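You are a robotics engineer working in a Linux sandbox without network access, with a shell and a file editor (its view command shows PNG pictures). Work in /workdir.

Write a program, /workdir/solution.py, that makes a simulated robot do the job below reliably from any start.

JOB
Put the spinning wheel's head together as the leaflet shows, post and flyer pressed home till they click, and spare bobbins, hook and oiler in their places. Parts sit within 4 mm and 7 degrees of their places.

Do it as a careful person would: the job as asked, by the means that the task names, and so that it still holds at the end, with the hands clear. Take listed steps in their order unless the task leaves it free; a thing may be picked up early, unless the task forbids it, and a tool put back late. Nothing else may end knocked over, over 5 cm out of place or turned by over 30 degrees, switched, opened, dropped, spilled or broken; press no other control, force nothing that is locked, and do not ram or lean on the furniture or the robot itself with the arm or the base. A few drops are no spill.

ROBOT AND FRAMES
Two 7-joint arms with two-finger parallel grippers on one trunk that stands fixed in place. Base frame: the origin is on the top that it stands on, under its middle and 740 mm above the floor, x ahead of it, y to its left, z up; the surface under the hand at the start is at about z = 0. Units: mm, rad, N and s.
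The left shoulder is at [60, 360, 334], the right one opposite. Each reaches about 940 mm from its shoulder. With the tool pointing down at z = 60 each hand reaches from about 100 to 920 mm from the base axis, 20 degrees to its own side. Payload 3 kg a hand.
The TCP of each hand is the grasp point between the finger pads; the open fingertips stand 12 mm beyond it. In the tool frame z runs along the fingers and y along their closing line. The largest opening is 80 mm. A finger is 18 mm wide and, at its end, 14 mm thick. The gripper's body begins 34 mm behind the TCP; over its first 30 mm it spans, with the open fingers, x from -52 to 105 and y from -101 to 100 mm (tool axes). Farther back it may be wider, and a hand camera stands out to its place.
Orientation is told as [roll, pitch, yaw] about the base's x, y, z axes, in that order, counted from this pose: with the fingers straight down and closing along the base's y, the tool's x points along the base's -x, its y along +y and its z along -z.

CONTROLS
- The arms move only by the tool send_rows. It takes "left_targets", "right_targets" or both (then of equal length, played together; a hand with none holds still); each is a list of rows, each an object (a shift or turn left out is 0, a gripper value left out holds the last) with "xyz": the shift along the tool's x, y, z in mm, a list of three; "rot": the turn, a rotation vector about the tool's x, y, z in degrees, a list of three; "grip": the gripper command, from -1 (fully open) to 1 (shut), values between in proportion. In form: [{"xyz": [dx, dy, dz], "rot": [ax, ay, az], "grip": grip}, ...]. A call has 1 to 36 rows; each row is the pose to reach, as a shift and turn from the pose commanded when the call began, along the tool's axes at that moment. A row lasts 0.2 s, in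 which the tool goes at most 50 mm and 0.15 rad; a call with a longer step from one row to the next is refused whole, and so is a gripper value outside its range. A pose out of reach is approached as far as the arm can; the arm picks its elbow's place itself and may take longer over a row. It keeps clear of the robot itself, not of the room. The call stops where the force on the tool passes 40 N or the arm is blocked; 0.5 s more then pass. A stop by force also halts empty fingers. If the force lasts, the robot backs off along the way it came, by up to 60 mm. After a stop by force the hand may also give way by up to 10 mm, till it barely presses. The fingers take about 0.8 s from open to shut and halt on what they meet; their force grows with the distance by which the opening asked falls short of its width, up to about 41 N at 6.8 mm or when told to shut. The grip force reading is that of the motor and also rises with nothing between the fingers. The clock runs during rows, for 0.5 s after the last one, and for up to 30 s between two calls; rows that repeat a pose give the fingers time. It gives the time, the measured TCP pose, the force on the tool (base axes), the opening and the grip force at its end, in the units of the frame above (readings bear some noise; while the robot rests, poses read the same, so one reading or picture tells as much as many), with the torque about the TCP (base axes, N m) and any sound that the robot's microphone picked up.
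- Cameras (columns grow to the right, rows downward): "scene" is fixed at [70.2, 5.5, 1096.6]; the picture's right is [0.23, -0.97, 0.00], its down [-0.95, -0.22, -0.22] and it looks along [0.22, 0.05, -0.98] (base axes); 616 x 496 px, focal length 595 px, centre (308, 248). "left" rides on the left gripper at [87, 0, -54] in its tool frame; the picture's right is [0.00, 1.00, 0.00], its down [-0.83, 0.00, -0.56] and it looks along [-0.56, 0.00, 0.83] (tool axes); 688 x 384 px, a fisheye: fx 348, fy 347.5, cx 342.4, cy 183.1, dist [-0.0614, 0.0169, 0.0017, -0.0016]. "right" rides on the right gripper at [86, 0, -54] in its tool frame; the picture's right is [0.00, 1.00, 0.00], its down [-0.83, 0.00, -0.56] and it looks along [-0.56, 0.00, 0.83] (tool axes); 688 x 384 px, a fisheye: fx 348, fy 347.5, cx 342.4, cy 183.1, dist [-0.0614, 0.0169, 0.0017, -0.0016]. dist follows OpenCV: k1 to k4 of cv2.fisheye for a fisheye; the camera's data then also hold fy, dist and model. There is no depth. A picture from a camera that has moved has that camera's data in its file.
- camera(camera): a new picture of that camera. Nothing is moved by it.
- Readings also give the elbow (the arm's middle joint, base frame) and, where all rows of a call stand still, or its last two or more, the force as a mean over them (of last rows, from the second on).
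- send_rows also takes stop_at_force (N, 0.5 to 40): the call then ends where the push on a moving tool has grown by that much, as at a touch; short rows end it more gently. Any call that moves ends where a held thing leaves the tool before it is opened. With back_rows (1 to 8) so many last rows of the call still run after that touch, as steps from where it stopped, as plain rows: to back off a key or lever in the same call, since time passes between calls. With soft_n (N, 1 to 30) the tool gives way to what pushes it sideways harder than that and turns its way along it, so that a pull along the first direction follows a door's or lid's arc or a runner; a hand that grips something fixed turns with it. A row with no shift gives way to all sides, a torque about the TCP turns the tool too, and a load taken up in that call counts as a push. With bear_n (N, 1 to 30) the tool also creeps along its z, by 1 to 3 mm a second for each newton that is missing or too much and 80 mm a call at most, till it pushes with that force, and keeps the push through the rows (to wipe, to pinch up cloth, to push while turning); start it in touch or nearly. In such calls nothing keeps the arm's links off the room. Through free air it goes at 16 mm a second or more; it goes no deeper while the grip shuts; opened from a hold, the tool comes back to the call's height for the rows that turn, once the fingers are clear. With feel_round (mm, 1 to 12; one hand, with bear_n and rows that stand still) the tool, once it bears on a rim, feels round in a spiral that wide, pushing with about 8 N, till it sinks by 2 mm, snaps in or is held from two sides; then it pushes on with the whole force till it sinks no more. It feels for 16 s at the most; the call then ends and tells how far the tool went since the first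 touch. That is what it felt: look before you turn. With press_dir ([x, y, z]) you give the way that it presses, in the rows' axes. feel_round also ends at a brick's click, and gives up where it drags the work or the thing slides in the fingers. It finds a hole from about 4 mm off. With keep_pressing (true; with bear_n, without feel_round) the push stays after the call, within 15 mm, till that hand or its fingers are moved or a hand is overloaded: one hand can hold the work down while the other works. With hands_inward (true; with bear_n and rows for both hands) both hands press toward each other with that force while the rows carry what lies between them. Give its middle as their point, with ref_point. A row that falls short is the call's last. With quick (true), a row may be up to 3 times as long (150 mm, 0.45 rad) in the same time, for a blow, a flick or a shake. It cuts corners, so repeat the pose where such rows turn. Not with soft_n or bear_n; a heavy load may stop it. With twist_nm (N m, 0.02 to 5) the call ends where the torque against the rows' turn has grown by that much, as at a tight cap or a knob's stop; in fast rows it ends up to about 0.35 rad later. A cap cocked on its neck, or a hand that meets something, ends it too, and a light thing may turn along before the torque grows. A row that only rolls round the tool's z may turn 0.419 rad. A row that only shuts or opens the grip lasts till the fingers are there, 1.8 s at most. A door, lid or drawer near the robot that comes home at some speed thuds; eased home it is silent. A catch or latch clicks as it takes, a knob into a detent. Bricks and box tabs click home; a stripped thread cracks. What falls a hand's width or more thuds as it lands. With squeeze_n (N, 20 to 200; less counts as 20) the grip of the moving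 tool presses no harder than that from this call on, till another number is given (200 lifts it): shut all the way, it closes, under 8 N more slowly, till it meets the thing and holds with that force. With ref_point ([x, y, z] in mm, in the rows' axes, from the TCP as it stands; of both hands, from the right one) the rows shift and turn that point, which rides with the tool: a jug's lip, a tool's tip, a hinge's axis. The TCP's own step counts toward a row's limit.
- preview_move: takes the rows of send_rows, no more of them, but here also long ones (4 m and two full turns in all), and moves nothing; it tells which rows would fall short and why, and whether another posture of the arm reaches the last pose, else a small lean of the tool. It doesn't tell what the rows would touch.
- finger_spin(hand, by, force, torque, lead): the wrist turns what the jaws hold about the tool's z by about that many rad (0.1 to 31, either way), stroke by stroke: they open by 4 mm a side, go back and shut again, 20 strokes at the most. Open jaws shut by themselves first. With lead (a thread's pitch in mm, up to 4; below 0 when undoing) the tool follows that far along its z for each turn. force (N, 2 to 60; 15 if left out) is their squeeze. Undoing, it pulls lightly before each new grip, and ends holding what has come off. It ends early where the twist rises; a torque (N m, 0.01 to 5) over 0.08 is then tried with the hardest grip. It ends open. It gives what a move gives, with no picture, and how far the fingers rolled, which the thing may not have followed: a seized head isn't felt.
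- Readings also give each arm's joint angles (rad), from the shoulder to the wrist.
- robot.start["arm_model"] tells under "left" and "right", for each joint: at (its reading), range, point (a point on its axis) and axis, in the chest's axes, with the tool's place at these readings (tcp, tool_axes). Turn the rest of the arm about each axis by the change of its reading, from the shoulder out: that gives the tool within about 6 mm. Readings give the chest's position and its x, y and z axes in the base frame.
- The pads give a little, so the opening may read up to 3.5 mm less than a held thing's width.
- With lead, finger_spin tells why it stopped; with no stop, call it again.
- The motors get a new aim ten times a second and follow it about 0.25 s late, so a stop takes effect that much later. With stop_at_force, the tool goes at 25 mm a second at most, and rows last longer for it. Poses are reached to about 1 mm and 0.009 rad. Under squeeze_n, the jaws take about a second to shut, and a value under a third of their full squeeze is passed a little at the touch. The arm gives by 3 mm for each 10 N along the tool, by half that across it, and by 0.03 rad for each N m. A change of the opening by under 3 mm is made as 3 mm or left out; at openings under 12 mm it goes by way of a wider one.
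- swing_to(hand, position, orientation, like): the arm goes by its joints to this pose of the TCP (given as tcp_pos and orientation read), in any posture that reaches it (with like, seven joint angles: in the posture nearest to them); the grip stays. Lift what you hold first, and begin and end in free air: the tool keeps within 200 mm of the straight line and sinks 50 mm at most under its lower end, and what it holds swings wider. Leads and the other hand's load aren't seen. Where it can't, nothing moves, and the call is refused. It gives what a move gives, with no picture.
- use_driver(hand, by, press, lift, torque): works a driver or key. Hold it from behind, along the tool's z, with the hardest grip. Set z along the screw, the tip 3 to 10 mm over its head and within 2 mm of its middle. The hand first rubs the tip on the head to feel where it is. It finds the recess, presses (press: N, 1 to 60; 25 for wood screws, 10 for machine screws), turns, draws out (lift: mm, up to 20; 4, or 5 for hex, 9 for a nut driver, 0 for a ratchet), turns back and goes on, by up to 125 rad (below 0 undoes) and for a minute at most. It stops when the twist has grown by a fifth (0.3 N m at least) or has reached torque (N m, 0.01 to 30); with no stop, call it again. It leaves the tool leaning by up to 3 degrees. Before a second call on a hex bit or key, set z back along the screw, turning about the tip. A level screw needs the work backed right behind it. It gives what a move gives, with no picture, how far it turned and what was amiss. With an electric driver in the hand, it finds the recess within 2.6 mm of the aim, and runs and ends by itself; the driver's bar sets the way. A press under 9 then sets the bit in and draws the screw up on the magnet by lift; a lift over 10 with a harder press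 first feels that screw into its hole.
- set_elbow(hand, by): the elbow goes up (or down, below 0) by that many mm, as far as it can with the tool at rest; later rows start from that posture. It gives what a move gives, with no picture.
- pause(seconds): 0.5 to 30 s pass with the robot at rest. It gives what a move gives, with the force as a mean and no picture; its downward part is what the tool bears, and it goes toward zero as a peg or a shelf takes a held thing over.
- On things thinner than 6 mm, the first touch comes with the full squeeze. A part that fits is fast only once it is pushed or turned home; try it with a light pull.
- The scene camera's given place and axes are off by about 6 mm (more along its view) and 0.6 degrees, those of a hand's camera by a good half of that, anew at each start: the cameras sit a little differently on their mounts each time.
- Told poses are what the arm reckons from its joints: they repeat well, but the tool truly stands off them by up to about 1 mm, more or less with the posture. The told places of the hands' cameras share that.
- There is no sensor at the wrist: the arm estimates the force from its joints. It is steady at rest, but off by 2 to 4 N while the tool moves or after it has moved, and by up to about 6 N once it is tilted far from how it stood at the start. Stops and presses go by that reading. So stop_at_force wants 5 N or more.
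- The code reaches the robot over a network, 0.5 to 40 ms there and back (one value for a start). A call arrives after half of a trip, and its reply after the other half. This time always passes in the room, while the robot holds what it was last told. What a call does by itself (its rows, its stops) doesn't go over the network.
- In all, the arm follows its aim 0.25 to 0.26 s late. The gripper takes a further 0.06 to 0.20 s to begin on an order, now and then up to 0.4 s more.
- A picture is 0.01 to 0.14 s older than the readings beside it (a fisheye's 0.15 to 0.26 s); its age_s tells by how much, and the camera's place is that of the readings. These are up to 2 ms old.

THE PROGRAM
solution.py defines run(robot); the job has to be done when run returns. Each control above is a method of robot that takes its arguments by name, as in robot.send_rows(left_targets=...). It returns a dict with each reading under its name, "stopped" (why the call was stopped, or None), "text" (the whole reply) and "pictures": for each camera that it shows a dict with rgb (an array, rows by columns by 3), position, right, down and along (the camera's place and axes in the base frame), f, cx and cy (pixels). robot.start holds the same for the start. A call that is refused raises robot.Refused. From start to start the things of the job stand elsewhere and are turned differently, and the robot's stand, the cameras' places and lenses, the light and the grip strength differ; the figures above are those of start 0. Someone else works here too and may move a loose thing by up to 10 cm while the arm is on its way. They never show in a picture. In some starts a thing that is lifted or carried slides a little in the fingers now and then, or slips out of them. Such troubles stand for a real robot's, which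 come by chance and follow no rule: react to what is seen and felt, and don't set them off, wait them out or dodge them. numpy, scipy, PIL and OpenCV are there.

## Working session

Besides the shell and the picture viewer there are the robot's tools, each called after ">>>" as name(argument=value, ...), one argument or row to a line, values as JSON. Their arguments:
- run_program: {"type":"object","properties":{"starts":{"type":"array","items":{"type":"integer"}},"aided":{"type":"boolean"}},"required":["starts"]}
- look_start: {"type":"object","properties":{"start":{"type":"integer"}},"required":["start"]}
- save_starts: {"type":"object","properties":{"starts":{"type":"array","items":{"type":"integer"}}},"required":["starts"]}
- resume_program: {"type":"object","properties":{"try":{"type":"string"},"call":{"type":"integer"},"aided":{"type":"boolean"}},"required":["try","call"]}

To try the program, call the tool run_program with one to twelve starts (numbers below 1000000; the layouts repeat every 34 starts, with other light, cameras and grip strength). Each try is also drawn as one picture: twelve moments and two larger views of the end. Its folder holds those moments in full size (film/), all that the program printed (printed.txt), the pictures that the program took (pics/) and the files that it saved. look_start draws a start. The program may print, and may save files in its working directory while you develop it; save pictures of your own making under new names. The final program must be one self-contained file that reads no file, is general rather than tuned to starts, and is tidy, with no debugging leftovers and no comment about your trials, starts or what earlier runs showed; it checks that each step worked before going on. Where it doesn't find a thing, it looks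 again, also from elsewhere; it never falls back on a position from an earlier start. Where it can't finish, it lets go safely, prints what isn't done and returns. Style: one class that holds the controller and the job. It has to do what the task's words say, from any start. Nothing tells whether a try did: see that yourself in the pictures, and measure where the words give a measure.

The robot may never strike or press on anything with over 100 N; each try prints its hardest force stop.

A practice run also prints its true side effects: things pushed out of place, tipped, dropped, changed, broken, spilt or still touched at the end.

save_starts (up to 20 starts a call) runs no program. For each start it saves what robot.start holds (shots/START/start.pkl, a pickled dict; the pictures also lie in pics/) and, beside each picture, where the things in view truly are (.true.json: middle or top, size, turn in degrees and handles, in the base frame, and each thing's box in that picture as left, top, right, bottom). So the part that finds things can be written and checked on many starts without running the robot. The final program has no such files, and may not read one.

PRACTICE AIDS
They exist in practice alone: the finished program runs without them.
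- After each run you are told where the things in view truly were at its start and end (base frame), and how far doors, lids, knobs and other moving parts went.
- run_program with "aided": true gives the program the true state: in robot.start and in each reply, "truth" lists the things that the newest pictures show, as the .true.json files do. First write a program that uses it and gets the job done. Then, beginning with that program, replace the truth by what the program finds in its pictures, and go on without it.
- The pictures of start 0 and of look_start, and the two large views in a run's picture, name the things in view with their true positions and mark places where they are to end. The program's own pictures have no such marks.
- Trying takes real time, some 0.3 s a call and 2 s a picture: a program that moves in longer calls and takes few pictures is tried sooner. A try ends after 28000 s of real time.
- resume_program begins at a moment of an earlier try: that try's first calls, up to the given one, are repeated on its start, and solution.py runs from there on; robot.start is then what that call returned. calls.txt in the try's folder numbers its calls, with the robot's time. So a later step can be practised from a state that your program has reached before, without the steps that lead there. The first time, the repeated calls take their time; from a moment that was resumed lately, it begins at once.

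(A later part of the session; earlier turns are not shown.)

```bash
cd /workdir/my; cat src/7_handle.py; cat src/6_see.py
```

```text
    # ------------------------------------------------------------ planning

    def place_of(self, name):
        return self.at['base'] @ PLACES[name]

    def tilt_costs(self, tools):
        tilt = angle(tools[:, :3, 2], -Z)
        return np.where(tilt < 100, (tilt / 70) ** 2, np.inf)

    def pick_paths(self, name, hold, poses):
        """For each pose of a part the tool's paths to it and their costs; the fourth pose of a path grips it."""
        turns = PARTS[name].turns
        turns = np.vstack([turns, FLIP @ turns]) if name in REVERSIBLE else turns
        tools = (poses[:, None] @ turns @ (hold.pose if hold.askew is None else hold.askew)).reshape(-1, 4, 4)
        return np.stack([tools @ shift(z=-back) for back in (55, 35, 15, 0)] + [shift(z=45) @ tools], 1), self.tilt_costs(tools)

    def pick_stations(self, arm, name, hold):
        return self.stations(arm, *self.pick_paths(name, hold, self.at[name][None]), self.tool_balls(opening(hold)), self.obstacles(), 0.3)

    def place_stations(self, arm, name, hold):
        """Stations from which a part can be put in its place; at the fifth pose of their paths it is let go."""
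        places = self.place_of(name) @ PARTS[name].turns
        tools = [places @ short_of(name, mm) @ hold.pose for mm in np.linspace(PARTS[name].entry + LEAD_IN, hold.early, 5)]
        paths = np.stack(tools + [tools[-1] @ shift(z=-away) for away in (20, 50)], 1)
        solids = self.obstacles([name, *ahead_of(name)], [(self.place_of(part), MODELS[part].solids) for part in ahead_of(name)])
        return self.stations(arm, paths, self.tilt_costs(paths[:, 0]), self.tool_balls(hold.width + 8), solids, 0.3)

    def push_stations(self, arm, face, way, without, partner=RESTING, margin=3, spins=(0, 180)):
        """Stations from which shut fingertips, spun about their axis, push the middle of a face `way` mm along its z."""
        tips = np.vstack([ANY_ROLL @ turn(Y, tilt) @ turn(Z, spin) @ shift(*np.sign(spot(turn(Z, -spin), X).round(3))[:2] * (9, 14), -12)
                          for tilt in (10, 30, 50, 70, 85) for spin in spins])
        paths = np.stack([shift(z=45) @ face @ shift(z=-20) @ tips] + [face @ shift(z=z) @ tips for z in np.linspace(-20, way, 4)], 1)
        return self.stations(arm, paths, 0.3 * self.tilt_costs(paths[:, 0]), self.tool_balls(0), self.obstacles(without), margin, partner)

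    def whorl_stations(self, arm, partner=RESTING):
        """Stations from which a hand pushes the spindle home and keeps it there."""
        out = max(-spot(inverse(self.place_of('spindle')) @ self.at['spindle'])[2], 0)
        return self.push_stations(arm, self.place_of('spindle') @ shift(z=-WHORL - out), out, ['spindle'], partner)

    def backings(self, station):
        """Stations from which the other hand backs the spindle while a part is threaded on from this one."""
        return self.whorl_stations(self.other(station.arm), station.joints[[0, 4, 6]])

    def may_go_unbacked(self, name):
        return name != 'flyer' and self.setbacks >= LAST_RESORT

    def placings(self, name, grasps):
        """For grasps (cost, arm, hold), the ways to put a part in its place, the best first."""
        def crossing(arm):
            return 3 * max(-self.at['base'][1, 0] * np.sign(arm.shoulder[1]), 0) if name in THREADED else 0

        way_in = np.array([self.place_of(name) @ short_of(name, mm) for mm in np.linspace(0, PARTS[name].entry + LEAD_IN, 8)])
        balls = fill(MODELS[name].solids, 9)
        if clearance(self.obstacles([name, *self.group('base')]), carry(way_in, balls[:, :3]), balls[:, 3]).min() < 1:
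            return
        found = [(cost + station.cost + crossing(arm), hold, station) for cost, arm, hold in grasps if hold.early is not None
                 for station in islice(self.place_stations(arm, name, hold), 6 if name in THREADED else 3)]
        unbacked = []
        for _, hold, station in sorted(found, key=lambda way: way[0])[:48]:
            if name not in THREADED or next(self.backings(station), None):
                yield hold, station
            elif self.may_go_unbacked(name):
                unbacked.append((hold, station))
        yield from unbacked

    def grasps(self, name):
        """The hands and holds that can take a part, each with its cost."""
        picks = [(next(self.pick_stations(arm, name, hold), None), hold) for arm in self.arms.values() for hold in PARTS[name].holds]
        return [(pick.cost + hold.cost, pick.arm, hold) for pick, hold in picks if pick]

    def fitting_grasps(self, name):
        """The hands and holds with which a part can be put in its place, wherever it lies now."""
        for hold in PARTS[name].holds:
            for arm in self.arms.values():
                for _, station in islice(self.placings(name, [(0, arm, hold)]), 1):
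                    yield hold.cost + station.cost, arm, hold

    def free_poses(self, name, fall):
        """Some poses with room about them in which to let a part go, on the bare table, the base or a board; without a fall, steady ones."""
        others = self.obstacles([name], table=False)
        (_, wall), (right, left) = self.top
        grid = chart(((120, min(wall - 100, 640)), (max(right + 100, -600), min(left - 100, 650))), 20).reshape(-1, 2)
        grid = np.c_[grid, np.zeros(len(grid))]
        grid = grid[distances(others, grid + 15 * Z).min(1) > 45]
        spots = list(grid[self.random.permutation(len(grid))[:60]])
        spots += [spot(self.at[carrier], point) for carrier, points in CLEARINGS.items() if carrier in self.at for point in 3 * points]
        poses, balls = [], fill(MODELS[name].solids)
        for tilt, roll in sorted({*RESTS[name], (0, 0)}) if fall == FALLS[-1] else RESTS[name]:
            if fall or tilt in STEADY.get(name, (tilt,)):
                rest = resting(MODELS[name], tilt, roll)
                poses += [shift(*point) @ turn(Z, self.random.uniform(0, 360)) @ rest for point in spots]
        poses = np.array(poses)
        return shift(z=fall) @ poses[clearance(others, carry(shift(z=14) @ poses, balls[:, :3]), balls[:, 3]) > 12]

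    def detour(self, name, grasps, wanted, fall, clear_of=None):
        """A grasp and a resting pose by way of which a part can be taken anew with one of the wanted grasps."""
        if not grasps:
            raise NoPlan(f'no hand can take the {name}')
        poses, solids, before = self.free_poses(name, fall), self.obstacles([name]), self.at.get(name)
        if clear_of is not None:
            poses = poses[np.linalg.norm(spot(poses) - clear_of, axis=1) > 200]
        grasps = [(cost, arm, hold._replace(askew=None), hold) for cost, arm, hold in sorted(grasps, key=lambda grasp: grasp[0])[:12]]

        def costs(cost, arm, hold, *_):
            paths, tilts = self.pick_paths(name, hold, poses)
            return cost + self.screen(arm, paths[:, [0, 3]], tilts, self.tool_balls(opening(hold)), solids, 0.3).reshape(len(poses), -1).min(1)

        def best(options, table, i):
            for k in np.argsort(table[:, i])[:3]:
                if np.isfinite(table[k, i]) and next(self.pick_stations(options[k][1], name, options[k][2]), None):
                    return options[k]

        put, get = (np.array([costs(*grasp) for grasp in options]).reshape(-1, len(poses)) for options in (grasps, wanted))
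        total = put.min(0) + (get.min(0) if wanted else 0) - 0.3 * np.log1p(np.isfinite(get).sum(0))
        try:
            for i in np.argsort(total)[:min(np.isfinite(total).sum(), 30)]:
                self.at[name] = poses[i]
                grasp = best(grasps, put, i)
                if grasp and (not wanted or best(wanted, get, i)):
                    return grasp[1], grasp[3], poses[i]
        finally:
            self.forget(name)
            if before is not None:
                self.at[name] = before
        raise NoPlan(f'there is nowhere to set the {name} down')

    def better_base(self, name, grasps):
        """A pose near by to which the base can slide, and in which a part can be put in its place."""
        def awkward(T):
            return max(np.linalg.norm(spot(T) - spot(self.first_at['base'])).round(), 40), -distances(TRUNK, spot(T @ PLACES[name])[None]).min()

        now, balls = self.at['base'], fill(MODELS['base'].solids, 9)
        others = self.obstacles(self.group('base'), table=False)
        snug = min(clearance(others, carry(now[None], balls[:, :3]), balls[:, 3])[0] - 1, 6)
        poses = [shift(*way) @ self.first_at['base'] @ turn(Z, yaw) for far in (20, 40, 65, 90) for yaw in (0, 11, -11, 22, -22)
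                 for way in far * ANY_ROLL[::3, :3, 0]]
        try:
            for T in sorted(poses, key=awkward):
                slide = np.array([between(now, T, share) for share in (0.25, 0.5, 0.75, 1)])
                if clearance(others, carry(slide, balls[:, :3]), balls[:, 3]).min() > snug:
                    self.move('base', T)
                    if any(self.placings(name, grasps) if grasps else self.fitting_grasps(name)):
                        return T
        finally:
            self.move('base', now)
        raise NoPlan(f'no hand can bring the {name} to its place')

    def blockers(self, name):
        """The loose parts close to a part, each with the grasps that the part would allow without it."""
        for other in PARTS:
            if other in self.at and other != name and other not in self.group('base'):
                if np.linalg.norm(spot(self.at[other]) - spot(self.at[name])) < 170:
                    pose = self.at.pop(other)
                    grasps = self.grasps(name)
                    self.at[other] = pose
                    yield other, grasps

    def finger_room(self, name):
        """A measure of how much room there is to grip a part."""
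        solids, room = self.obstacles(), 1e-9
        for hold in PARTS[name].holds:
            (paths, costs), balls = self.pick_paths(name, hold, self.at[name][None]), self.tool_balls(opening(hold))[::2]
            room += np.exp(clearance(solids, carry(paths[np.isfinite(costs), 3], balls[:, :3]), balls[:, 3], 4) / 2).sum()
        return np.log(room)

    def pushes(self, thing, name):
        """Pushes on a thing that make room about a part: for each its gain, the thing, the face pushed, how far, and the pose after it."""
        now, before, balls = self.at[thing], self.finger_room(name), fill(MODELS[thing].solids)
        own, others = pack([(now, MODELS[thing].solids)]), self.obstacles(self.group(thing), table=False)
        points, middle, found = carry(now, balls[:, :3]), spot(now, middle_of(MODELS[thing])), []
        snug = min(clearance(others, points[None], balls[:, 3])[0], 0) - 1
        for _ in range(150 if thing == name else 50):
            way, far = turn(Z, self.random.uniform(0, 360))[:3, 0], self.random.uniform(20, 60 if thing == name else 40)
            line = self.random.choice(points) - np.arange(330)[:, None] * way
            touch = line[distances(own, line).min(1) < 1][-1]
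            lever = (touch - middle) * (1, 1, 0)
            spin = np.degrees(far * np.cross(lever, way)[2] / (points[:, :2].var(0).sum() + lever @ lever))
            slide = np.array([shift(*touch + share * far * way) @ turn(Z, share * spin) @ shift(*-touch) @ now for share in (0.3, 0.65, 1)])
            if clearance(others, carry(slide, balls[:, :3]), balls[:, 3]).min() > snug:
                self.move(thing, slide[-1])
                astray = np.linalg.norm(spot(slide[-1]) - spot(self.first_at[thing])) if thing in TOPS else 0
                gain = self.finger_room(name) - before - max(astray - 40, 0) / 5
                self.move(thing, now)
                found.append((gain, thing, frame(touch, way, Z) @ shift(*self.random.uniform((0, -8), (7, 8))), far, slide[-1]))
        return [push for push in found if push[0] > 0]
    # ------------------------------------------------------------ seeing

    def snap(self, camera):
        """Take a picture, and keep with it how the hands stood."""
        view = read_picture(self.robot.camera(camera=camera)['pictures'][camera])
        view.camera, view.tint = camera, tints(view.rgb)
        if camera not in self.table_tint:
            self.table_tint[camera] = table_tint(view.rgb)
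        if camera in HANDS:
            self.arms[camera].tool = view.told @ inverse(CAMERA_MOUNT)
        view.tools = {hand: arm.tool for hand, arm in self.arms.items()}
        view.holds = {hand: (arm.width, arm.load, arm.grip) for hand, arm in self.arms.items()}
        view.links = {hand: link_poses(arm, arm.joints) for hand, arm in self.arms.items()}
        return view

    def bodies(self, view, without=()):
        """The solids that may hide something in a view, in lists with their poses."""
        placed = [(np.eye(4), STAND)] + [(T, MODELS[name].solids) for name, T in self.at.items() if name not in without]
        for hand, (width, load, grip) in view.holds.items():
            if 'fingers' not in without:
                placed.append((view.tools[hand], HAND_BODY + finger_solids(width + 1)))
            if load and load not in without:
                placed.append((view.tools[hand] @ grip, MODELS[load].solids))
            if hand != view.camera:
                placed.append((view.tools[hand], CAMERA_BODY))
                placed += [(shift(*c), [rod(-r, r, r, 'robot')]) for c, r in zip(arm_balls(hand, view.links[hand])[0], ARM_BALLS[:, 4])]
        return placed

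    def viewpoints(self, arms, points, distance, without=(), unlike=(), facing=None, partner=RESTING, beside=None):
        """Stations from which a hand's camera sees the points, from another side than the views `unlike`."""
        middle = points.mean(0)
        sides = [Z] + [spot(turn(Z, a + e) @ turn(Y, e), Z) for e in (20, 38, 56, 72) for a in range(0, 360, 30)]
        eyes = np.array([frame(middle + d * side, -side, X + 0.01 * Y) @ turn(Z, roll) @ turn(X, -3)
                         for d in (distance, 1.3 * distance) for side in sides for roll in range(0, 360, 45)])
        tools = eyes @ inverse(CAMERA_MOUNT)
        lean = angle(tools[:, :3, 2], -Z)
        eyes, tools, lean = eyes[lean < 62], tools[lean < 62], lean[lean < 62]
        sight = spot(eyes) - middle
        costs = (lean / 60) ** 2 + 3 * (np.linalg.norm(sight, axis=1) / distance - 1)
        costs += (angle(sight, Z) / 49 if facing is None else angle(sight, facing) / 30) ** 2
        for view in unlike:
            costs += 3 * np.maximum(1 - angle(sight, spot(view.told) - middle) / 45, 0)
            costs += 1.5 * np.maximum(1 - angle(tools[:, :3, 0], view.tools['left' if view.camera == 'scene' else view.camera][:3, 0]) / 100, 0)
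        seen = carry(inverse(eyes), points)
        across, down = (np.degrees(np.arctan2(seen[..., i], seen[..., 2])) for i in (0, 1))
        costs += 8 * np.mean((np.abs(across) > 48) | (down < -26) | (down > 15), 1)
        covers = self.obstacles(without, [(beside.tool, HAND_BODY + CAMERA_BODY + finger_solids(beside.width))] if beside else [])
        places, index = np.unique(spot(eyes).round(), axis=0, return_inverse=True)
        costs += 8 * np.array([hidden(covers, eye, points, 6).mean() for eye in places])[index.ravel()]
        return merge(*(self.stations(arm, tools[:, None], costs, self.tool_balls(arm.width, arm.load, arm.grip),
                                     self.obstacles(), 25, partner) for arm in arms), key=lambda station: station.cost)

    def eye(self, view):
        return view.told @ self.mount[view.camera]

    def traced(self, view, eye, model, T, blockers, spacing=1.5):
        """The visible outline of a model at a pose: points in the camera's axes, pixels, normals, runs, weights."""
        to_camera = inverse(eye) @ T
        origin = spot(inverse(to_camera))
        middle = np.mean([s.pose[:3, 3] for s in model.solids], 0)
        line = outline(model, origin, spacing * np.linalg.norm(origin - middle) / view.focal[0])
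        seen = carry(to_camera, line.points)
        pixels, normals = drawn(view, seen, line.outward @ to_camera[:3, :3].T, line.along @ to_camera[:3, :3].T)
        keep = in_picture(view, pixels) & (seen[:, 2] > 10)
        cores = [s._replace(half=s.half - 0.3 * s.fillet) for s in model.solids]
        keep[keep] = ~hidden(pack([(np.eye(4), cores)]), origin, line.points[keep], 2.5)
        keep[keep] = ~hidden(blockers, eye[:3, 3], carry(T, line.points[keep]), 2.5)
        return SimpleNamespace(points=line.points[keep], seen=seen[keep], pixels=pixels[keep], normals=normals[keep],
                               outward=line.outward[keep], along=line.along[keep], run=line.run[keep], weight=line.weight[keep])

    def fit(self, items, views, reaches=(5, 3, 2, 1.5), calibrate=False):
        """Move the items until their outlines lie on the edges in the views, and tell in each how well they do."""
        cameras = sorted({view.camera for view in views}) if calibrate else []
        holders = [item.hand for item in items if item.hand]
        sigma = [item.sigma for item in items] + [MOUNT_SIGMA] * len(cameras)
        sigma += [TOOL_SIGMA * (len(views) > 1 and view.camera not in holders) * (1 + len(holders)) for view in views]
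        sigma = np.maximum(np.concatenate(sigma), 1e-6)
        state = np.zeros(len(sigma))
        state[6 * len(items):6 * (len(items) + len(cameras))] = np.ravel([untwist(self.mount[c]) for c in cameras])
        starts = [item.pose for item in items]
        for reach in reaches:
            rows, misses, weights, owners = [], [], [], []
            self.dbg = []  #DBG
            for v, view in enumerate(views):
                wobble = 6 * (len(items) + len(cameras) + v)
                for i, item in enumerate(items):
                    rides = item.hand == view.camera
                    eye = self.eye(view) @ (np.eye(4) if rides else twist(state[wobble:wobble + 6]))
                    holder = view.tools[item.hand] if item.hand else np.eye(4)
                    line = self.traced(view, eye, item.model, holder @ item.pose, pack(self.bodies(view, item.names)))
                    if len(line.run) < 8:
                        continue
                    miss, clear = nearest_edges(view, line.pixels, line.normals, line.run, reach)
                    slope = np.stack([np.sum((project(view, line.seen + 0.1 * a) - line.pixels) * line.normals, 1)
                                      for a in (X, Y, Z)], 1) / 0.1
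                    J = np.zeros((len(miss), len(state)))
                    to_axes = inverse(holder @ item.axes) @ eye
                    push = slope @ to_axes[:3, :3].T
                    J[:, 6 * i:6 * i + 6] = np.c_[push, np.cross(carry(to_axes, line.seen), push)]
                    by_camera = -np.c_[slope, np.cross(line.seen, slope)]
                    if not rides:
                        J[:, wobble:wobble + 6] = by_camera
                    if calibrate:
                        k = 6 * (len(items) + cameras.index(view.camera))
                        J[:, k:k + 6] = by_camera
                    rows.append(J)
                    misses.append(miss)
                    nearness = 1 if item.focus is None else 2 / (1 + np.sum((line.points - item.focus) ** 2, 1) / 30 ** 2)
                    weights.append(np.c_[line.weight * nearness, clear])
                    owners.append(np.full((len(miss), 2), (i, v)))
                    self.dbg.append((v, i, line, miss, clear, slope))  #DBG
            if not rows:
                for item in items:
                    item.support = item.count = item.evidence = 0
                return
            J, miss, weight, owner = (np.concatenate(a) for a in (rows, misses, weights, owners))
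            change = np.zeros(len(state))
            for scale in (0.8 * reach, 0.5 * reach, 0.35 * reach, 0.3 * reach):
                w = 0.25 * weight.prod(1) / (1 + ((miss - J @ change) / scale) ** 2) ** 2
                normal = (J.T * w) @ J + np.diag(sigma ** -2)
                change = np.linalg.solve(normal, (J.T * w) @ miss - state / sigma ** 2)
            state += change
            for i, item in enumerate(items):
                item.pose = item.axes @ twist(state[6 * i:6 * i + 6]) @ inverse(item.axes) @ starts[i]
            for c, camera in enumerate(cameras):
                self.mount[camera] = twist(state[6 * (len(items) + c):][:6])
        on_edge = weight.prod(1) * (np.abs(miss - J @ change) < 1.0)
        for i, item in enumerate(items):
            mine = owner[:, 0] == i
            hits, counts = (np.bincount(owner[mine, 1], values[mine], len(views)) for values in (on_edge, weight[:, 0]))
            item.count, item.support, item.evidence = counts.sum(), hits.sum() / max(counts.sum(), 1), np.mean((hits + 15) / (counts + 30))
```

```bash
cd /workdir/my; cat src/5_job.py
```

```text
# ---------------------------------------------------------------- the job

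MOUNT_SIGMA = np.array([3, 3, 3, 0.006, 0.006, 0.006])
TOOL_SIGMA = np.array([0.4, 0.4, 0.4, 0.0008, 0.0008, 0.0008])
TABLE = (0, 755), (-1000, 1200)
NEAREST_WALL, NEAREST_END = 670, 440
HAND_LIMITS = -100, 930
SWEEP = (('left', 700, 180), ('left', 350, 180), ('left', 100, 0), ('left', 520, 0),
         ('right', -420, 180), ('right', -60, 180), ('right', -250, 0))
SEEN, SURE = 0.3, 0.3
TRIES, LAST_RESORT = 10, 3
LEAD_IN = 28.0
FALLS = 0, 1, 7, 14
PROBES = [[(0, 0)], [(0, 0)], 1.3 * ANY_ROLL[::4, :2, 0], 2.6 * ANY_ROLL[::2, :2, 0]]
NUDGES = 0, 0, 2.6, -2.6, 0, -4.5, 4.5, 1.5
RESTING = np.array([0.35, -0.5, -1.2, 2.05, -0.5, 1.4, -0.8])
TIGHTEST_ELBOW = 3.0

# A station is a path of tool poses, with the arm's posture at each of them.
Station = namedtuple('Station', 'arm path joints cost index')


class Setback(Exception):
    """A step did not work."""


class NoPlan(Setback):
    """A step could not be planned."""


class Slip(Exception):
    """A part has left the fingers."""


class Job:
    def __init__(self, robot):
        self.robot = robot
        self.random = np.random.default_rng(0)
        self.mount = {camera: np.eye(4) for camera in HANDS + ('scene',)}
        self.table_tint = {}
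        self.at = {}
        self.on = {}
        self.clicked = False
        self.setbacks = 0
        self.spindle_in_doubt = False
        self.lost_at = np.array([350.0, 0, 0])
        self.taken_from = {}
        self.keep_out = []
        self.cramped = False
        self.top = TABLE
        self.room = surroundings(NEAREST_WALL, -NEAREST_END, NEAREST_END)
        self.first_at = {}
        self.arms = {}
        for hand in HANDS:
            model = robot.start['arm_model'][hand]
            low, high = np.array(model['range']).T
            high[3] = min(high[3], TIGHTEST_ELBOW)
            self.arms[hand] = SimpleNamespace(
                hand=hand, sign=JOINT_SIGN[hand], low=low, high=high, shoulder=np.add(model['point'][0], robot.start['chest position']),
                aim=None, load=None, hold=None, grip=None, way_out=[], watching=False, slipped=False)
        self.note(robot.start)

    # ------------------------------------------------------------ the controls

    def note(self, reply):
        """Take over the readings of a reply."""
        self.reply = reply
        self.clicked |= any(sound in str(reply.get('heard')) for sound in ('snap', 'click'))
        for hand, arm in self.arms.items():
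            arm.tool = shift(*reply[hand + '_tcp_pos'])
            arm.tool[:3, :3] = Rotation.from_euler('xyz', reply[hand + '_orientation']).as_matrix() @ POINTING_DOWN
            arm.joints = np.array(reply[hand + '_joint angles'])
            arm.width = reply[hand + '_gripper_width']
            arm.force = np.array(reply.get(hand + '_mean force', reply[hand + '_wrist_force']))
            if arm.aim is None:
                arm.aim = arm.tool
        for arm in self.arms.values():
            dropped = f'({arm.hand} hand): the held thing left' in str(reply.get('stopped'))
            if arm.load and (dropped or arm.width < max(arm.hold.width - 6, 0.4 * arm.hold.width)):
                name, arm.load, arm.slipped, self.lost_at = arm.load, None, True, spot(arm.tool)
                for each in self.arms.values():
                    each.aim = each.tool
                raise Slip(f'the {name} slipped out of the fingers')

    def other(self, arm):
        return self.arms[HANDS[arm.hand == 'left']]

    def free_arms(self):
        return [arm for arm in self.arms.values() if not arm.load]

    def send(self, arm, poses, step=30.0, **options):
        """Run the tool along straight lines through the poses; tell why it stopped early, if it did."""
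        poses = subdivide([arm.aim] + list(poses), step, 7.0)
        for i in range(0, len(poses), 35):
            changes = [untwist(inverse(arm.aim) @ T) for T in poses[i:i + 35]]
            rows = [{'xyz': c[:3].tolist(), 'rot': np.degrees(c[3:]).tolist()} for c in changes + changes[-1:]]
            self.note(self.robot.send_rows(**{arm.hand + '_targets': rows}, **options))
            arm.aim = poses[i:i + 35][-1]
            if self.reply['stopped'] or np.linalg.norm(spot(arm.aim) - spot(arm.tool)) > 16:
                arm.aim = arm.tool
                return self.reply['stopped'] or 'fell short'
        return None

    def jaws(self, arm, width, **options):
        self.note(self.robot.send_rows(**{arm.hand + '_targets': [{'grip': 1 - width / 40}] * 2}, **options))

    def swing(self, arm, joints, halvings=2):
        """Go to a posture by the joints, and tell whether the arm got there; a refused swing is tried in halves."""
        tool = link_poses(arm, joints)[0, 6]
        try:
            self.note(self.robot.swing_to(
                hand=arm.hand, position=spot(tool).tolist(), like=joints.tolist(),
                orientation=Rotation.from_matrix(tool[:3, :3] @ POINTING_DOWN).as_euler('xyz').tolist()))
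        except self.robot.Refused:
            if not halvings:
                raise NoPlan(f'the {arm.hand} arm cannot swing there') from None
            return self.swing(arm, (arm.joints + joints) / 2, halvings - 1) and self.swing(arm, joints, halvings - 1)
        arm.aim = arm.tool
        return not self.reply['stopped'] and np.linalg.norm(spot(tool) - spot(arm.tool)) < 8

    # ------------------------------------------------------------ keeping clear

    def obstacles(self, without=(), more=(), table=True, margin=True):
        fences = self.keep_out if margin and not self.cramped else drawn_in(self.keep_out)
        things = [(T, MODELS[name].solids) for name, T in self.at.items() if name not in without]
        return pack([(np.eye(4), STAND + [TABLE_TOP] * table + self.room + fences), *things, *more])

    def tool_balls(self, width, load=None, grip=None):
        """Balls in the tool's frame that cover the hand and what it holds."""
        balls = [HAND_BALLS, finger_balls(width)]
        if load:
            held = fill(MODELS[load].solids, 9)
            balls.append(np.c_[carry(grip, held[:, :3]), held[:, 3]])
        return np.vstack(balls)

    def hull(self, arm, links, extra=np.zeros((0, 4))):
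        """Coarse balls of a whole arm with its hand: centres for each posture, and radii."""
        hand = np.vstack([HAND_HULL, extra])
        return np.concatenate([arm_balls(arm.hand, links), carry(links[:, 6], hand[:, :3])], 1), np.r_[ARM_BALLS[:, 4], hand[:, 3]]

    def arm_gaps(self, arm, links, solids, partner=None, extra=np.zeros((0, 4))):
        """Least gap of an arm's links to the things, to itself and to the other arm in the postures `partner`."""
        centres, radii = self.hull(arm, links, extra)
        link = np.r_[ARM_LINK, np.full(len(radii) - len(ARM_LINK), 7)]
        moving, upper, lower, wrist = (link > 1) & (link < 7), link < 3, link > 3, (link > 4) & (link < 7)
        gaps = np.minimum(clearance(solids, centres[:, moving], radii[moving]),
                          ball_gaps(centres[:, upper], radii[upper], centres[:, lower], radii[lower]) - 20)
        hand = np.vstack([HAND_BALLS[::2], finger_balls(30)[::7]])
        gaps = np.minimum(gaps, clearance(TRUNK, carry(links[:, 6], hand[:, :3]), hand[:, 3], 62) - max(22 - 7 * self.setbacks, 0))
        gaps = np.minimum(gaps, clearance(TRUNK, centres[:, wrist], radii[wrist], 52) - 12)
        rear, ceiling = HAND_LIMITS
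        gaps = np.minimum(gaps, np.minimum(centres[:, link == 7, 0] - rear, ceiling - centres[:, link == 7, 2]).min(1))
        forearm = (link == 4) & (np.r_[ARM_BALLS[:, 3], np.zeros(len(radii) - len(ARM_LINK))] < -100)
        gaps = np.minimum(gaps, 15 + ball_gaps(centres[:, forearm], radii[forearm], centres[:, link == 7], radii[link == 7]))
        if partner is not None:
            for others in self.hull(self.other(arm), link_poses(self.other(arm), partner))[0]:
                gaps = np.minimum(gaps, ball_gaps(centres, radii, others[None], radii[:len(others)]) - 27)
        return gaps

    def screen(self, arm, paths, costs, balls, solids, margin):
        """The costs of tool paths (n, k, 4, 4): endless where the hand would touch something or cannot reach."""
        costs = np.array(costs, float)
        for k in reversed(range(paths.shape[1])):
            live = np.flatnonzero(np.isfinite(costs))
            gap = clearance(solids, carry(paths[live, k], balls[:, :3]), balls[:, 3], margin + 10)
            costs[live] += np.where(gap > margin, 3 / paths.shape[1] * (1 - (gap - margin) / 10) ** 2, np.inf)
        for k in {0, paths.shape[1] - 1}:
            live = np.flatnonzero(np.isfinite(costs))
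            q, room = postures(arm, paths[live, k], 36)
            costs[live] += 0.15 * np.where(room > 0.04, strain(arm, q), np.inf).min(1)
        return costs

    def stations(self, arm, paths, costs, balls, solids, margin=2.0, partner=RESTING):
        """The clear and reachable ones among tool paths, the best first; after setbacks the order is shaken up."""
        costs = self.screen(arm, paths, costs, balls, solids, margin) + 0.7 * self.setbacks * self.random.random(len(paths))
        live, middle, rated = np.flatnonzero(np.isfinite(costs)), (2 * paths.shape[1]) // 3, []
        q, room = postures(arm, paths[live, middle])
        awkward = np.where(room > 0.06, strain(arm, q), np.inf)
        for _ in range(4 if len(paths) > 100 else 8):
            rows = np.flatnonzero(np.isfinite(awkward).any(1))
            if not len(rows):
                break
            index = np.argmin(awkward[rows], 1)
            trial = q[rows, index]
            gap = self.arm_gaps(arm, link_poses(arm, trial), solids, partner)
            rating = (costs[live[rows]] + awkward[rows, index] + 2 * (1 - gap / 40) ** 2
                      + 0.2 * apart(trial, arm.joints))
            rated += [(rating[i], live[rows[i]], trial[i]) for i in np.flatnonzero(gap > 7)]
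            awkward[rows] = np.where(np.abs(q[rows] - trial[:, None]).max(-1) < 0.3, np.inf, awkward[rows])
        done = []
        for cost, i, trial in sorted(rated, key=lambda r: r[0])[:30]:
            if all(i != k or (len(paths) < 8 and apart(trial, q) > 0.35) for k, q in done):
                joints = self.run_through(arm, paths[i], middle, trial, solids, partner)
                if joints is not None:
                    done.append((i, trial))
                    yield Station(arm, paths[i], joints, cost, i)

    def run_through(self, arm, path, middle, joints, solids, partner):
        """The postures in which an arm runs clear along a path, by way of the given one at its middle pose; or None."""
        for q in (relax(arm, joints), joints):
            legs = {middle: q[None]}
            for k in (*range(middle + 1, len(path)), *range(middle - 1, -1, -1)):
                last = k + np.sign(middle - k)
                legs[k] = follow(arm, legs[last][-1], subdivide(path[[last, k]], 25))
                if legs[k] is None:
                    break
            else:
                if self.at_ease(arm, np.vstack(list(legs.values())), solids, partner):
                    return np.array([legs[k][-1] for k in range(len(path))])
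        return None

    def at_ease(self, arm, way, solids, partner):
        """Whether postures keep off the joints' limits, off those in which the arm locks, and off the things."""
        links = link_poses(arm, way)
        return (np.minimum(way - arm.low, arm.high - way).min() > 0.04 and np.linalg.svd(jacobian(arm, links))[1].min() > 30
                and self.arm_gaps(arm, links, solids, partner).min() > 5)

    def passage(self, arm, ends, care):
        """A function that tells how far the way between two postures is clear; it asks for less room near a route's ends."""
        other, balls = self.other(arm), self.tool_balls(arm.width, arm.load, arm.grip)
        solids = self.obstacles(more=[(other.tool @ other.grip, MODELS[other.load].solids)] if other.load else [])
        extra = balls[len(HAND_BALLS) + len(finger_balls(0)):][::6] + (0, 0, 0, 8)

        def measure(joints):
            links = link_poses(arm, joints)
            centres = carry(links[:, 6], balls[:, :3])
            return np.c_[clearance(solids, centres, balls[:, 3]), self.arm_gaps(arm, links, solids, other.joints, extra),
                         (centres[..., 2] - balls[:, 3]).min(1)], spot(links[:, 6])

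        end_gaps, end_tips = measure(ends)

        def advance(a, b):
            marks = carry(link_poses(arm, np.linspace(a, b, 7))[:, 6], [(0, 0, -250), (110, 100, 0), (-110, -100, 0)])
            line = np.linspace(a, b, int(np.linalg.norm(np.diff(marks, axis=0), axis=-1).sum(0).max() / 16) + 3)
            for i in range(1, len(line), 12):
                gaps, tips = measure(line[i:i + 12])
                away = np.linalg.norm(tips[:, None] - end_tips, axis=-1)[..., None]
                needed = (end_gaps - (2, 2, 10) + care * away * (0.15, 0.05, 0.25)).min(1)
                clear = (gaps > np.minimum(needed, (12, 6, 20) + care * np.array((16, 12, 110)))).all(1)
                if not clear.all():
                    return line[i + np.argmin(clear) - 1]
            return b

        return advance

    def route(self, arm, goal):
        """Postures that lead clear of everything toward the goal, and whether they get there; a tree of them is grown from either end."""
        ends = np.array([arm.joints, goal])
        trees = [[[end]] for end in ends]
        for trial in range(400 * min(1 + self.setbacks, 4)):
            if trial in range(0, 400, 100):
                advance = self.passage(arm, ends, 1 - trial / 350)
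                if advance(arm.joints, goal) is goal:
                    return [goal], True
            side = trial % 2 if trial < 40 else int(self.random.random() * sum(map(len, trees)) < len(trees[0]))
            if trial < 8 or self.random.random() < 0.6:
                some = [trees[side][i] for i in self.random.integers(1 if trial < 8 else len(trees[side]), size=3)]
                chain = max(some, key=lambda chain: apart(chain[-1], chain[0]))
                tool, stray = link_poses(arm, chain[-1])[0, 6], min(trial // 2 / 6, 1) * self.random.normal(0, (50, 50, 50, 0.2, 0.2, 0.3))
                way = follow(arm, chain[-1], subdivide([tool, shift(z=150 if trial < 8 else 60) @ tool @ twist(stray)], 80, 20))
                target = chain[-1] if way is None else way[-1] + self.random.normal(0, 0.04 * (trial > 8), 7)
            else:
                target = self.random.dirichlet((1, 1, 0.4)) @ [*ends, RESTING] + self.random.normal(0, 0.2 + trial % 400 / 500, 7)
                target[1] -= 0.3
                chain = min(trees[side], key=lambda chain: apart(chain[-1], target) + 0.2 * len(chain))
            target = np.clip(target, arm.low + 0.06, arm.high - 0.06)
            node = advance(chain[-1], target)
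            if apart(node, chain[-1]) > 0.06:
                chain = chain + [node if node is target else 0.8 * node + 0.2 * chain[-1]]
                trees[side].append(chain)
                for other in sorted(trees[1 - side], key=lambda other: apart(other[-1], node) - self.random.random())[:2]:
                    if advance(chain[-1], other[-1]) is other[-1]:
                        return shortened((chain + other[::-1])[::1 - 2 * side], advance), True
        return shortened(min(trees[0], key=lambda chain: apart(chain[-1], goal)), advance), False

    def travel(self, arm, way):
        """Swing through postures, in pieces that each keep the tool near a straight line."""
        for goal in way:
            start, arm.watching = arm.joints, False
            for count in range(1, 9):
                tips = spot(link_poses(arm, np.linspace(start, goal, 4 * count + 1))[:, 6])
                pieces = np.array([tips[4 * i:4 * i + 5] for i in range(count)])
                chords = np.linspace(pieces[:, 0], pieces[:, 4], 5, axis=1)
                sinks = pieces[:, [0, 4], 2].min(1) - pieces[..., 2].min(1)
                if np.linalg.norm(pieces - chords, axis=-1).max() < 110 and sinks.max() < 30:
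                    break
            stages = np.linspace(start, goal, count + 1)
            for before, joints in zip(stages, stages[1:]):
                if not self.swing(arm, joints):
                    self.swing(arm, before)
                    raise Setback(f'the {arm.hand} arm was stopped on its way')

    def park(self, arm):
        """Take an arm as near to its resting posture as it can get; tell whether it got there."""
        way, arrives = self.route(arm, RESTING) if np.abs(arm.joints - RESTING).max() > 0.25 else ([], True)
        self.travel(arm, way)
        return arrives

    def make_room(self, arm):
        """Park an arm; where the other one bars its way, the two give way in turn."""
        for _ in range(3):
            if self.park(arm):
                return
            self.park(self.other(arm))

    def go(self, station, beside=False):
        """Bring an arm to the start of a station; the other arm makes room unless it works beside it."""
        arm, other = station.arm, self.other(station.arm)
        if not beside:
            way = np.vstack([np.linspace(arm.joints, station.joints[0], 8), station.joints])
            if ball_gaps(*self.hull(arm, link_poses(arm, way)), *self.hull(other, link_poses(other, other.joints))).min() < 90:
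                self.make_room(other)
        way, arrives = self.route(arm, station.joints[0])
        if not arrives and not beside and np.abs(other.joints - RESTING).max() > 0.25:
            self.make_room(other)
            way, arrives = self.route(arm, station.joints[0])
        try:
            self.travel(arm, way if arrives else [])
        except NoPlan:
            return False
        return arrives

    def reach(self, stations, beside=False, width=None):
        """Go to the first of the stations that there is a way to, with the jaws at a width."""
        for station in islice(stations, 4):
            if width is not None and abs(station.arm.width - width) > 3:
                self.jaws(station.arm, width)
            if self.go(station, beside):
                return station
        raise NoPlan('there is no clear way there')
```

```bash
cd /workdir/runs; grep -v -E 'refit|in_place|SEE_TO| PUT|took|given up|LAY_ASIDE|DETOUR|state|reach failed 0' 037_start304/log.txt | cut -c1-170 | head -150
```

```text
   33 #16 v7  find base 8 0.56  (254.7 49.2 0.0) err(-2.3 1.2 0.0) tilt 0 dyaw 0.4 0.39 3s
   33 #16 v7  find spindle board 8 0.49  (323.9 314.3 -0.0) err(0.9 0.3 -0.0) tilt 0 dyaw -0.4 0.23 0.18 0.12 11s
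   33 #16 v7  find bobbin board 8 0.35  (269.7 -287.7 0.0) err(-2.3 0.3 0.0) tilt 0 dyaw -0.4  12s
   33 #16 v7  fit base (1.0 -1.0 -0.0 -0.0 0.0 -0.2) sup 0.82 n 3497 err(-1.3 0.2 0.0) tilt 0 dyaw 0.1
   33 #16 v7  fit spindle board (-1.1 0.4 0.0 0.0 0.0 0.1) sup 0.86 n 3684 err(-0.2 0.7 -0.0) tilt 0 dyaw -0.3
   33 #16 v7  fit bobbin board (1.4 0.7 0.0 -0.0 0.0 -0.1) sup 0.64 n 2959 err(-0.9 1.0 0.0) tilt 0 dyaw -0.4
   33 #16 v7  fit red bobbin (1.1 0.4 0.0 0.0 -0.0 -0.0) sup 0.72 n 1218 err(-1.3 0.5 -0.5) tilt 0
   33 #16 v7  fit green bobbin (1.3 0.2 -0.0 0.0 -0.0 -0.0) sup 0.71 n 1254 err(-1.3 0.2 -0.5) tilt 0
   33 #16 v7  table ((0, np.float32(720.0)), (np.float32(-1000.0), np.float32(660.0))) 8
   33 #16 v7  find post 8 0.53  (322.1 483.0 18.0) err(-0.5 1.4 0.0) tilt 90 0.32 0.28 0.23 7s
   33 #16 v7  find knob 8 0.48  (527.4 371.6 18.0) err(0.4 -0.4 0.0) tilt 0 0.27 0.26 0.22 11s
   33 #16 v7  find oiler 8 0.26  (162.1 247.1 0.0) err(-0.9 1.1 0.0) tilt 0  11s
   96 #34 v13  fit base (0.2 -0.3 -0.0 0.0 -0.0 -0.1) sup 0.81 n 9449 err(-1.1 -0.1 -0.0) tilt 0 dyaw 0.1
   96 #34 v13  fit spindle board (0.4 -0.4 0.0 -0.0 0.0 -0.1) sup 0.84 n 5366 err(0.2 0.3 -0.0) tilt 0 dyaw -0.4
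   96 #34 v13  fit bobbin board (-0.5 -0.2 -0.0 -0.0 0.0 -0.1) sup 0.60 n 4850 err(-1.4 0.8 0.0) tilt 0 dyaw -0.5
   96 #34 v13  fit red bobbin (-0.6 -1.2 0.0 0.0 0.0 0.0) sup 0.71 n 1758 err(-1.7 -0.4 -0.5) tilt 0
   96 #34 v13  fit green bobbin (-0.2 -1.0 -0.0 0.0 -0.0 0.0) sup 0.72 n 1753 err(-1.4 -0.4 -0.5) tilt 0
   96 #34 v13  table ((0, np.float32(720.0)), (np.float32(-1000.0), np.float32(660.0))) 8
   96 #34 v13  LOCATE post
   96 #34 v13   find post 14 0.51  (322.3 483.1 18.0) err(-0.3 1.5 -0.0) tilt 90 0.31 0.29 0.23 18s
  132 #39 v14   find post 1 0.46  (323.6 481.8 18.0) err(1.1 -0.1 0.0) tilt 90 0.46 0.37 0.31 4s
  132 #39 v14  LOCATE knob
  132 #39 v14   find knob 14 0.45  (527.9 371.3 18.0) err(0.9 -0.7 0.0) tilt 0 0.27 0.23 0.21 12s
  153 #42 v15   find knob 1 0.54  (529.0 370.9 18.0) err(2.0 -1.1 0.0) tilt 0 0.53 0.26 0.21 1s
  153 #42 v15  LOCATE oiler
  153 #42 v15   find oiler 14 0.31  (162.3 246.6 -0.0) err(-0.7 0.6 -0.0) tilt 0 0.13 13s
  176 #48 v16   find oiler 1 0.50  (160.5 247.2 -0.0) err(-2.5 1.2 -0.0) tilt 0 0.50 0s
  176 #48 v16   TAKE post left hold 6 False (0.0 0.0 110.0) (0.7 0.0 -0.7) 40 0.0
  193 #54 v17   fit post (-0.9 0.8 -0.3 -0.1 0.3 0.1) sup 0.70 n 445 err(0.2 0.8 -0.6) tilt 90
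  203 #60 v17       ! stopped (left hand): the held thing left the tool; the commanded pose is no [[-0.061, 0.061, -0.098, 2.255, -0.134, 1.464, -0.175], [0.346, -0.51, -
  203 #60 v17   >>> Setback with the post: the post slipped out of the fingers.
  203 #60 v17   SHED left
  211 #64 v17   LOCATE post
  214 #66 v18    find post 1 0.13 raised (283.9 141.0 52.1) err(-200.9 -236.5 32.7) tilt 90 0.13 25s
  242 #68 v19    find post 2 0.18  (22.3 630.9 128.0) err(-514.7 247.9 57.5) tilt 90 0.18 0.15 0.14 23s
  272 #70 v20    find post 3 0.20  (3.7 644.5 23.0) err(-533.3 261.5 57.5) tilt 90 0.18 0.13 0.13 32s
  310 #73 v21    find post 1  6s
  321 #76 v22    find post 1 0.18 raised (289.7 111.6 158.8) err(-247.2 -273.2 88.3) tilt 90 0.16 0.15 0.12 12s
  342 #79 v23    find post 2 0.17 raised (335.5 134.4 51.5) err(-251.6 -264.3 31.6) tilt 90 0.16 0.14 16s
  365 #83 v24    find post 1  3s
  377 #88 v25    find post 1 0.26  (506.5 376.6 128.0) err(-30.5 -6.4 57.5) tilt 90 0.23 0.17 6s
  389 #91 v26    find post 2 0.17  (507.2 375.2 128.0) err(-29.8 -7.8 57.5) tilt 90 0.18 10s
  429 #106 v34    find post 17 0.13  (22.7 649.6 128.0) err(-514.3 266.6 57.5) tilt 90 0.13 0.15 84s
  460 #108 v35    find post 1  6s
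  469 #110 v36    find post 1 0.13  (389.0 616.9 20.0) err(-200.5 233.8 2.0) tilt 90  5s
  480 #112 v37    find post 2  7s
  517 #127 v45    find post 28 0.13 raised (358.7 156.1 51.8) err(-162.1 -276.8 34.0) tilt 90  98s
  550 #129 v46    find post 1 0.27 raised (342.4 141.9 52.8) err(-194.3 -239.4 87.3) tilt 90 0.24 0.23 0.19 15s
  571 #132 v47    find post 2 0.19 raised (344.2 142.5 53.3) err(-192.5 -239.0 87.8) tilt 90 0.14 0.14 19s
  596 #135 v48    find post 3 0.13 raised (344.8 141.4 56.4) err(-193.0 -240.3 90.9) tilt 90  25s
  596 #135 v48   >>> Setback with the post: the post is not to be found.
  596 #135 v48   TAKE inner pin right hold 2 False (0.0 0.0 48.0) (0.3 0.0 -1.0) 8 0.0
  631 #138 v49   fit inner pin (0.3 -0.7 -0.1 0.1 0.2 0.0) sup 0.74 n 311 err(-1.7 -1.2 -0.1) tilt 0
  637 #142 v49    DROP inner pin (399.4 314.3 158.4)
  640 #144 v49   >>> Setback with the inner pin: the inner pin slipped out of the fingers.
  640 #144 v49   SHED right
  644 #148 v49   LOCATE inner pin
  657 #154 v50    find inner pin 1 0.42 raised (408.5 328.4 23.9) err(0.5 0.4 -0.1) tilt 90 0.42 0.41 0.13 2s
  662 #156 v51    find inner pin 1 0.31 raised (409.1 329.1 22.3) err(1.1 1.1 -1.7) tilt 90 0.32 0.26 0.30 3s
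  669 #158 v52    find inner pin 2 0.36 raised (407.1 332.0 22.9) err(-0.9 4.0 -1.1) tilt 90 0.29 0.28 0.22 6s
  669 #158 v52    fit inner pin (-0.9 -1.2 -0.0 0.0 -0.0 -0.1) sup 0.47 n 599 err(-1.8 2.8 0.2) tilt 90
  669 #158 v52   TAKE inner pin left hold 27 False (10.9 0.0 53.8) (-0.9 0.0 -0.5) 8 0.0
  681 #161 v53   fit inner pin (0.3 0.1 -0.0 -0.0 0.0 0.2) sup 0.42 n 312 err(-1.5 2.9 0.2) tilt 90
  683 #162 v53      ! stopped in row 2 (left hand): the force on the tool changed by as much as w []  F (1.1 1.4 3.2) (0.4 -1.3 0.5)
  684 #163 v53   LOCATE inner pin
  691 #165 v54    find inner pin 1 0.37 raised (408.5 327.4 23.7) err(0.5 -0.6 -0.3) tilt 90 0.34 0.31 0.30 4s
  700 #167 v55    find inner pin 1 0.35 raised (410.1 326.9 23.9) err(2.1 -1.1 -0.1) tilt 90 0.38 0.33 0.25 3s
  707 #169 v56    find inner pin 2 0.36 raised (408.7 327.7 22.4) err(0.7 -0.3 -1.6) tilt 90 0.36 0.30 0.35 5s
  707 #169 v56    fit inner pin (0.4 -0.3 -0.0 -0.0 0.0 0.6) sup 0.47 n 594 err(1.1 -0.6 0.2) tilt 90
  707 #169 v56   >>> Setback with the inner pin: the fingers met something beside the inner pin.
  707 #169 v56   TAKE inner pin left hold 27 False (10.9 0.0 53.8) (-0.9 0.0 -0.5) 8 0.0
  723 #171 v57   fit inner pin (-0.9 -0.9 0.0 -0.1 0.1 -1.2) sup 0.72 n 308 err(0.2 -1.5 0.2) tilt 90
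  725 #172 v57      ! stopped in row 2 (left hand): the force on the tool changed by as much as w []  F (0.3 -0.4 4.6) (-0.4 -2.0 0.1)
  726 #173 v57   LOCATE inner pin
  740 #180 v58    find inner pin 1 0.42  (519.7 87.7 4.0) err(116.7 -153.3 -61.0) tilt 0 0.36 0.36 0.33 1s
  748 #183 v59    find inner pin 1 0.49  (517.7 131.4 4.0) err(114.7 -109.6 -61.0) tilt 0 0.46 0.46 0s
  748 #183 v59   >>> Setback with the inner pin: the fingers met something beside the inner pin.
  748 #183 v59   MAKE_WAY inner pin
  748 #183 v59   MAKE_WAY inner pin
  748 #183 v59    SHOVE inner pin
  789 #187 v59        ! stopped in row 2 (right hand): the force on the tool changed by as much as  []  F (0.8 1.6 -0.1) (0.1 1.7 1.0)
  790 #188 v59     LOCATE inner pin
  803 #195 v60      find inner pin 1 0.39 raised (518.8 130.4 3.9) err(115.8 -110.6 -61.1) tilt 0 0.44 0.41 0.33 4s
  820 #201 v61      find inner pin 1 0.35  (520.2 69.5 4.0) err(117.2 -171.5 -61.0) tilt 0 0.29 0.26 2s
  826 #203 v62      find inner pin 2 0.42  (522.9 22.5 4.0) err(119.9 -218.5 -61.0) tilt 0 0.41 0.37 4s
  826 #203 v62   MAKE_WAY inner pin
  826 #203 v62    SHOVE inner pin
  871 #212 v62        ! stopped in row 2 (left hand): the force on the tool passed its limit at 40  [[0.799, 0.71, -0.038, 1.922, -0.536, 0.429, 1.257], [0.356, -0.504, -
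  873 #213 v62     LOCATE inner pin
  888 #220 v63      find inner pin 1 0.36  (533.0 -121.2 4.0) err(130.0 -362.2 -61.0) tilt 0 0.34 0.31 0.32 5s
  898 #223 v64      find inner pin 1 0.35  (531.0 -71.3 4.0) err(128.0 -312.3 -61.0) tilt 0 0.34 0.32 2s
  913 #230 v65      find inner pin 2 0.37  (531.4 -74.9 4.0) err(128.4 -315.9 -61.0) tilt 0 0.37 0.37 3s
  913 #230 v65   MAKE_WAY inner pin
  913 #230 v65    SHOVE inner pin
  913 #230 v65   >>> Setback with the inner pin: no hand can take the inner pin.
  913 #230 v65   MAKE_WAY inner pin
  913 #230 v65    SHOVE inner pin
  913 #230 v65   >>> Setback with the inner pin: no hand can take the inner pin.
  913 #230 v65   MAKE_WAY inner pin
  913 #230 v65    SHOVE inner pin
  913 #230 v65   >>> Setback with the inner pin: no hand can take the inner pin.
  913 #230 v65   TAKE outer pin left hold 3 False (0.0 0.0 48.0) (-0.5 0.0 -0.9) 8 0.0
  950 #235 v66   fit outer pin (-0.5 0.1 0.0 0.6 0.0 -0.0) sup 0.53 n 282 err(0.3 0.7 -0.1) tilt 0
  959 #242 v67    aim outer pin True  grip (0.1 0.6 -0.3 0.3 -0.1 0.1) sup 0.75 n 378 base 6 (1.7 0.3 -0.0) sup 0.75 n 146 err(1.2 0.8 0.4) tilt 0 err(0.5 0.3 -0.0) tilt 
  964 #244 v67    enter 1 True F (0.5 0.9 -0.5)
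  966 #245 v67       ! stopped in row 6 (left hand): the force on the tool changed by as much as w []  F (-0.9 0.4 1.6) (1.2 -0.5 -0.6)
  966 #245 v67    let go outer pin F (-0.9 0.4 1.6) w 7.1 rel (1.0 0.2 -0.0)
  968 #248 v68    fit outer pin (0.1 0.1 -0.6 0.2 0.3 -0.0) sup 0.76 n 259 err(0.7 0.2 -0.6) tilt 0
  968 #248 v68   TAKE green bobbin left hold 1 False (0.8 0.0 41.9) (-0.3 0.0 -1.0) 52 0.0
  977 #251 v69   fit green bobbin (-0.0 0.1 0.0 -0.2 -0.1 -0.0) sup 0.63 n 550 err(0.1 0.5 -0.4) tilt 0
  989 #258 v70    aim green bobbin True  grip (0.8 0.4 -0.3 -0.7 0.1 -0.2) sup 0.71 n 853 base 0 (-0.8 -0.2 -0.0) sup 0.75 n 65 err(1.3 0.4 0.6) tilt 1 err(-0.2 -0.4 -0.0
  994 #260 v70    enter 1 True F (0.0 0.3 -0.4)
 1000 #262 v70    let go green bobbin F (0.7 2.6 0.8) w 51.0 rel (0.3 0.0 0.7)
 1003 #265 v71    fit green bobbin (0.2 -0.1 0.6 -0.0 0.0 -0.0) sup 0.76 n 559 err(1.3 0.6 0.1) tilt 0
 1003 #265 v71   TAKE oiler right hold 4 False (0.0 0.0 47.0) (0.5 0.0 -0.9) 24 4
 1023 #274 v72   fit oiler (1.9 -3.3 -0.8 0.5 0.6 0.0) sup 0.69 n 558 err(-0.2 -2.5 -0.8) tilt 0
 1029 #278 v72    DROP oiler (163.3 242.5 91.2)
 1033 #280 v72   >>> Setback with the oiler: the oiler slipped out of the fingers.
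 1033 #280 v72   SHED right
 1037 #284 v72   LOCATE oiler
 1041 #286 v73    find oiler 1 0.38  (173.7 249.9 12.0) err(-9.5 4.2 -24.0) tilt 43 0.31 0.20 11s
 1058 #288 v74    find oiler 1 0.27  (170.2 249.5 12.0) err(-0.2 9.5 -23.0) tilt 46 0.22 3s
 1070 #292 v75    find oiler 2 0.13  (170.1 249.2 12.0) err(-11.3 8.3 -0.0) tilt 90 0.12 0.14 7s
 1082 #295 v76    find oiler 4 0.21  (176.4 239.5 12.0) err(0.4 -0.1 0.0) tilt 90 0.14 24s
```

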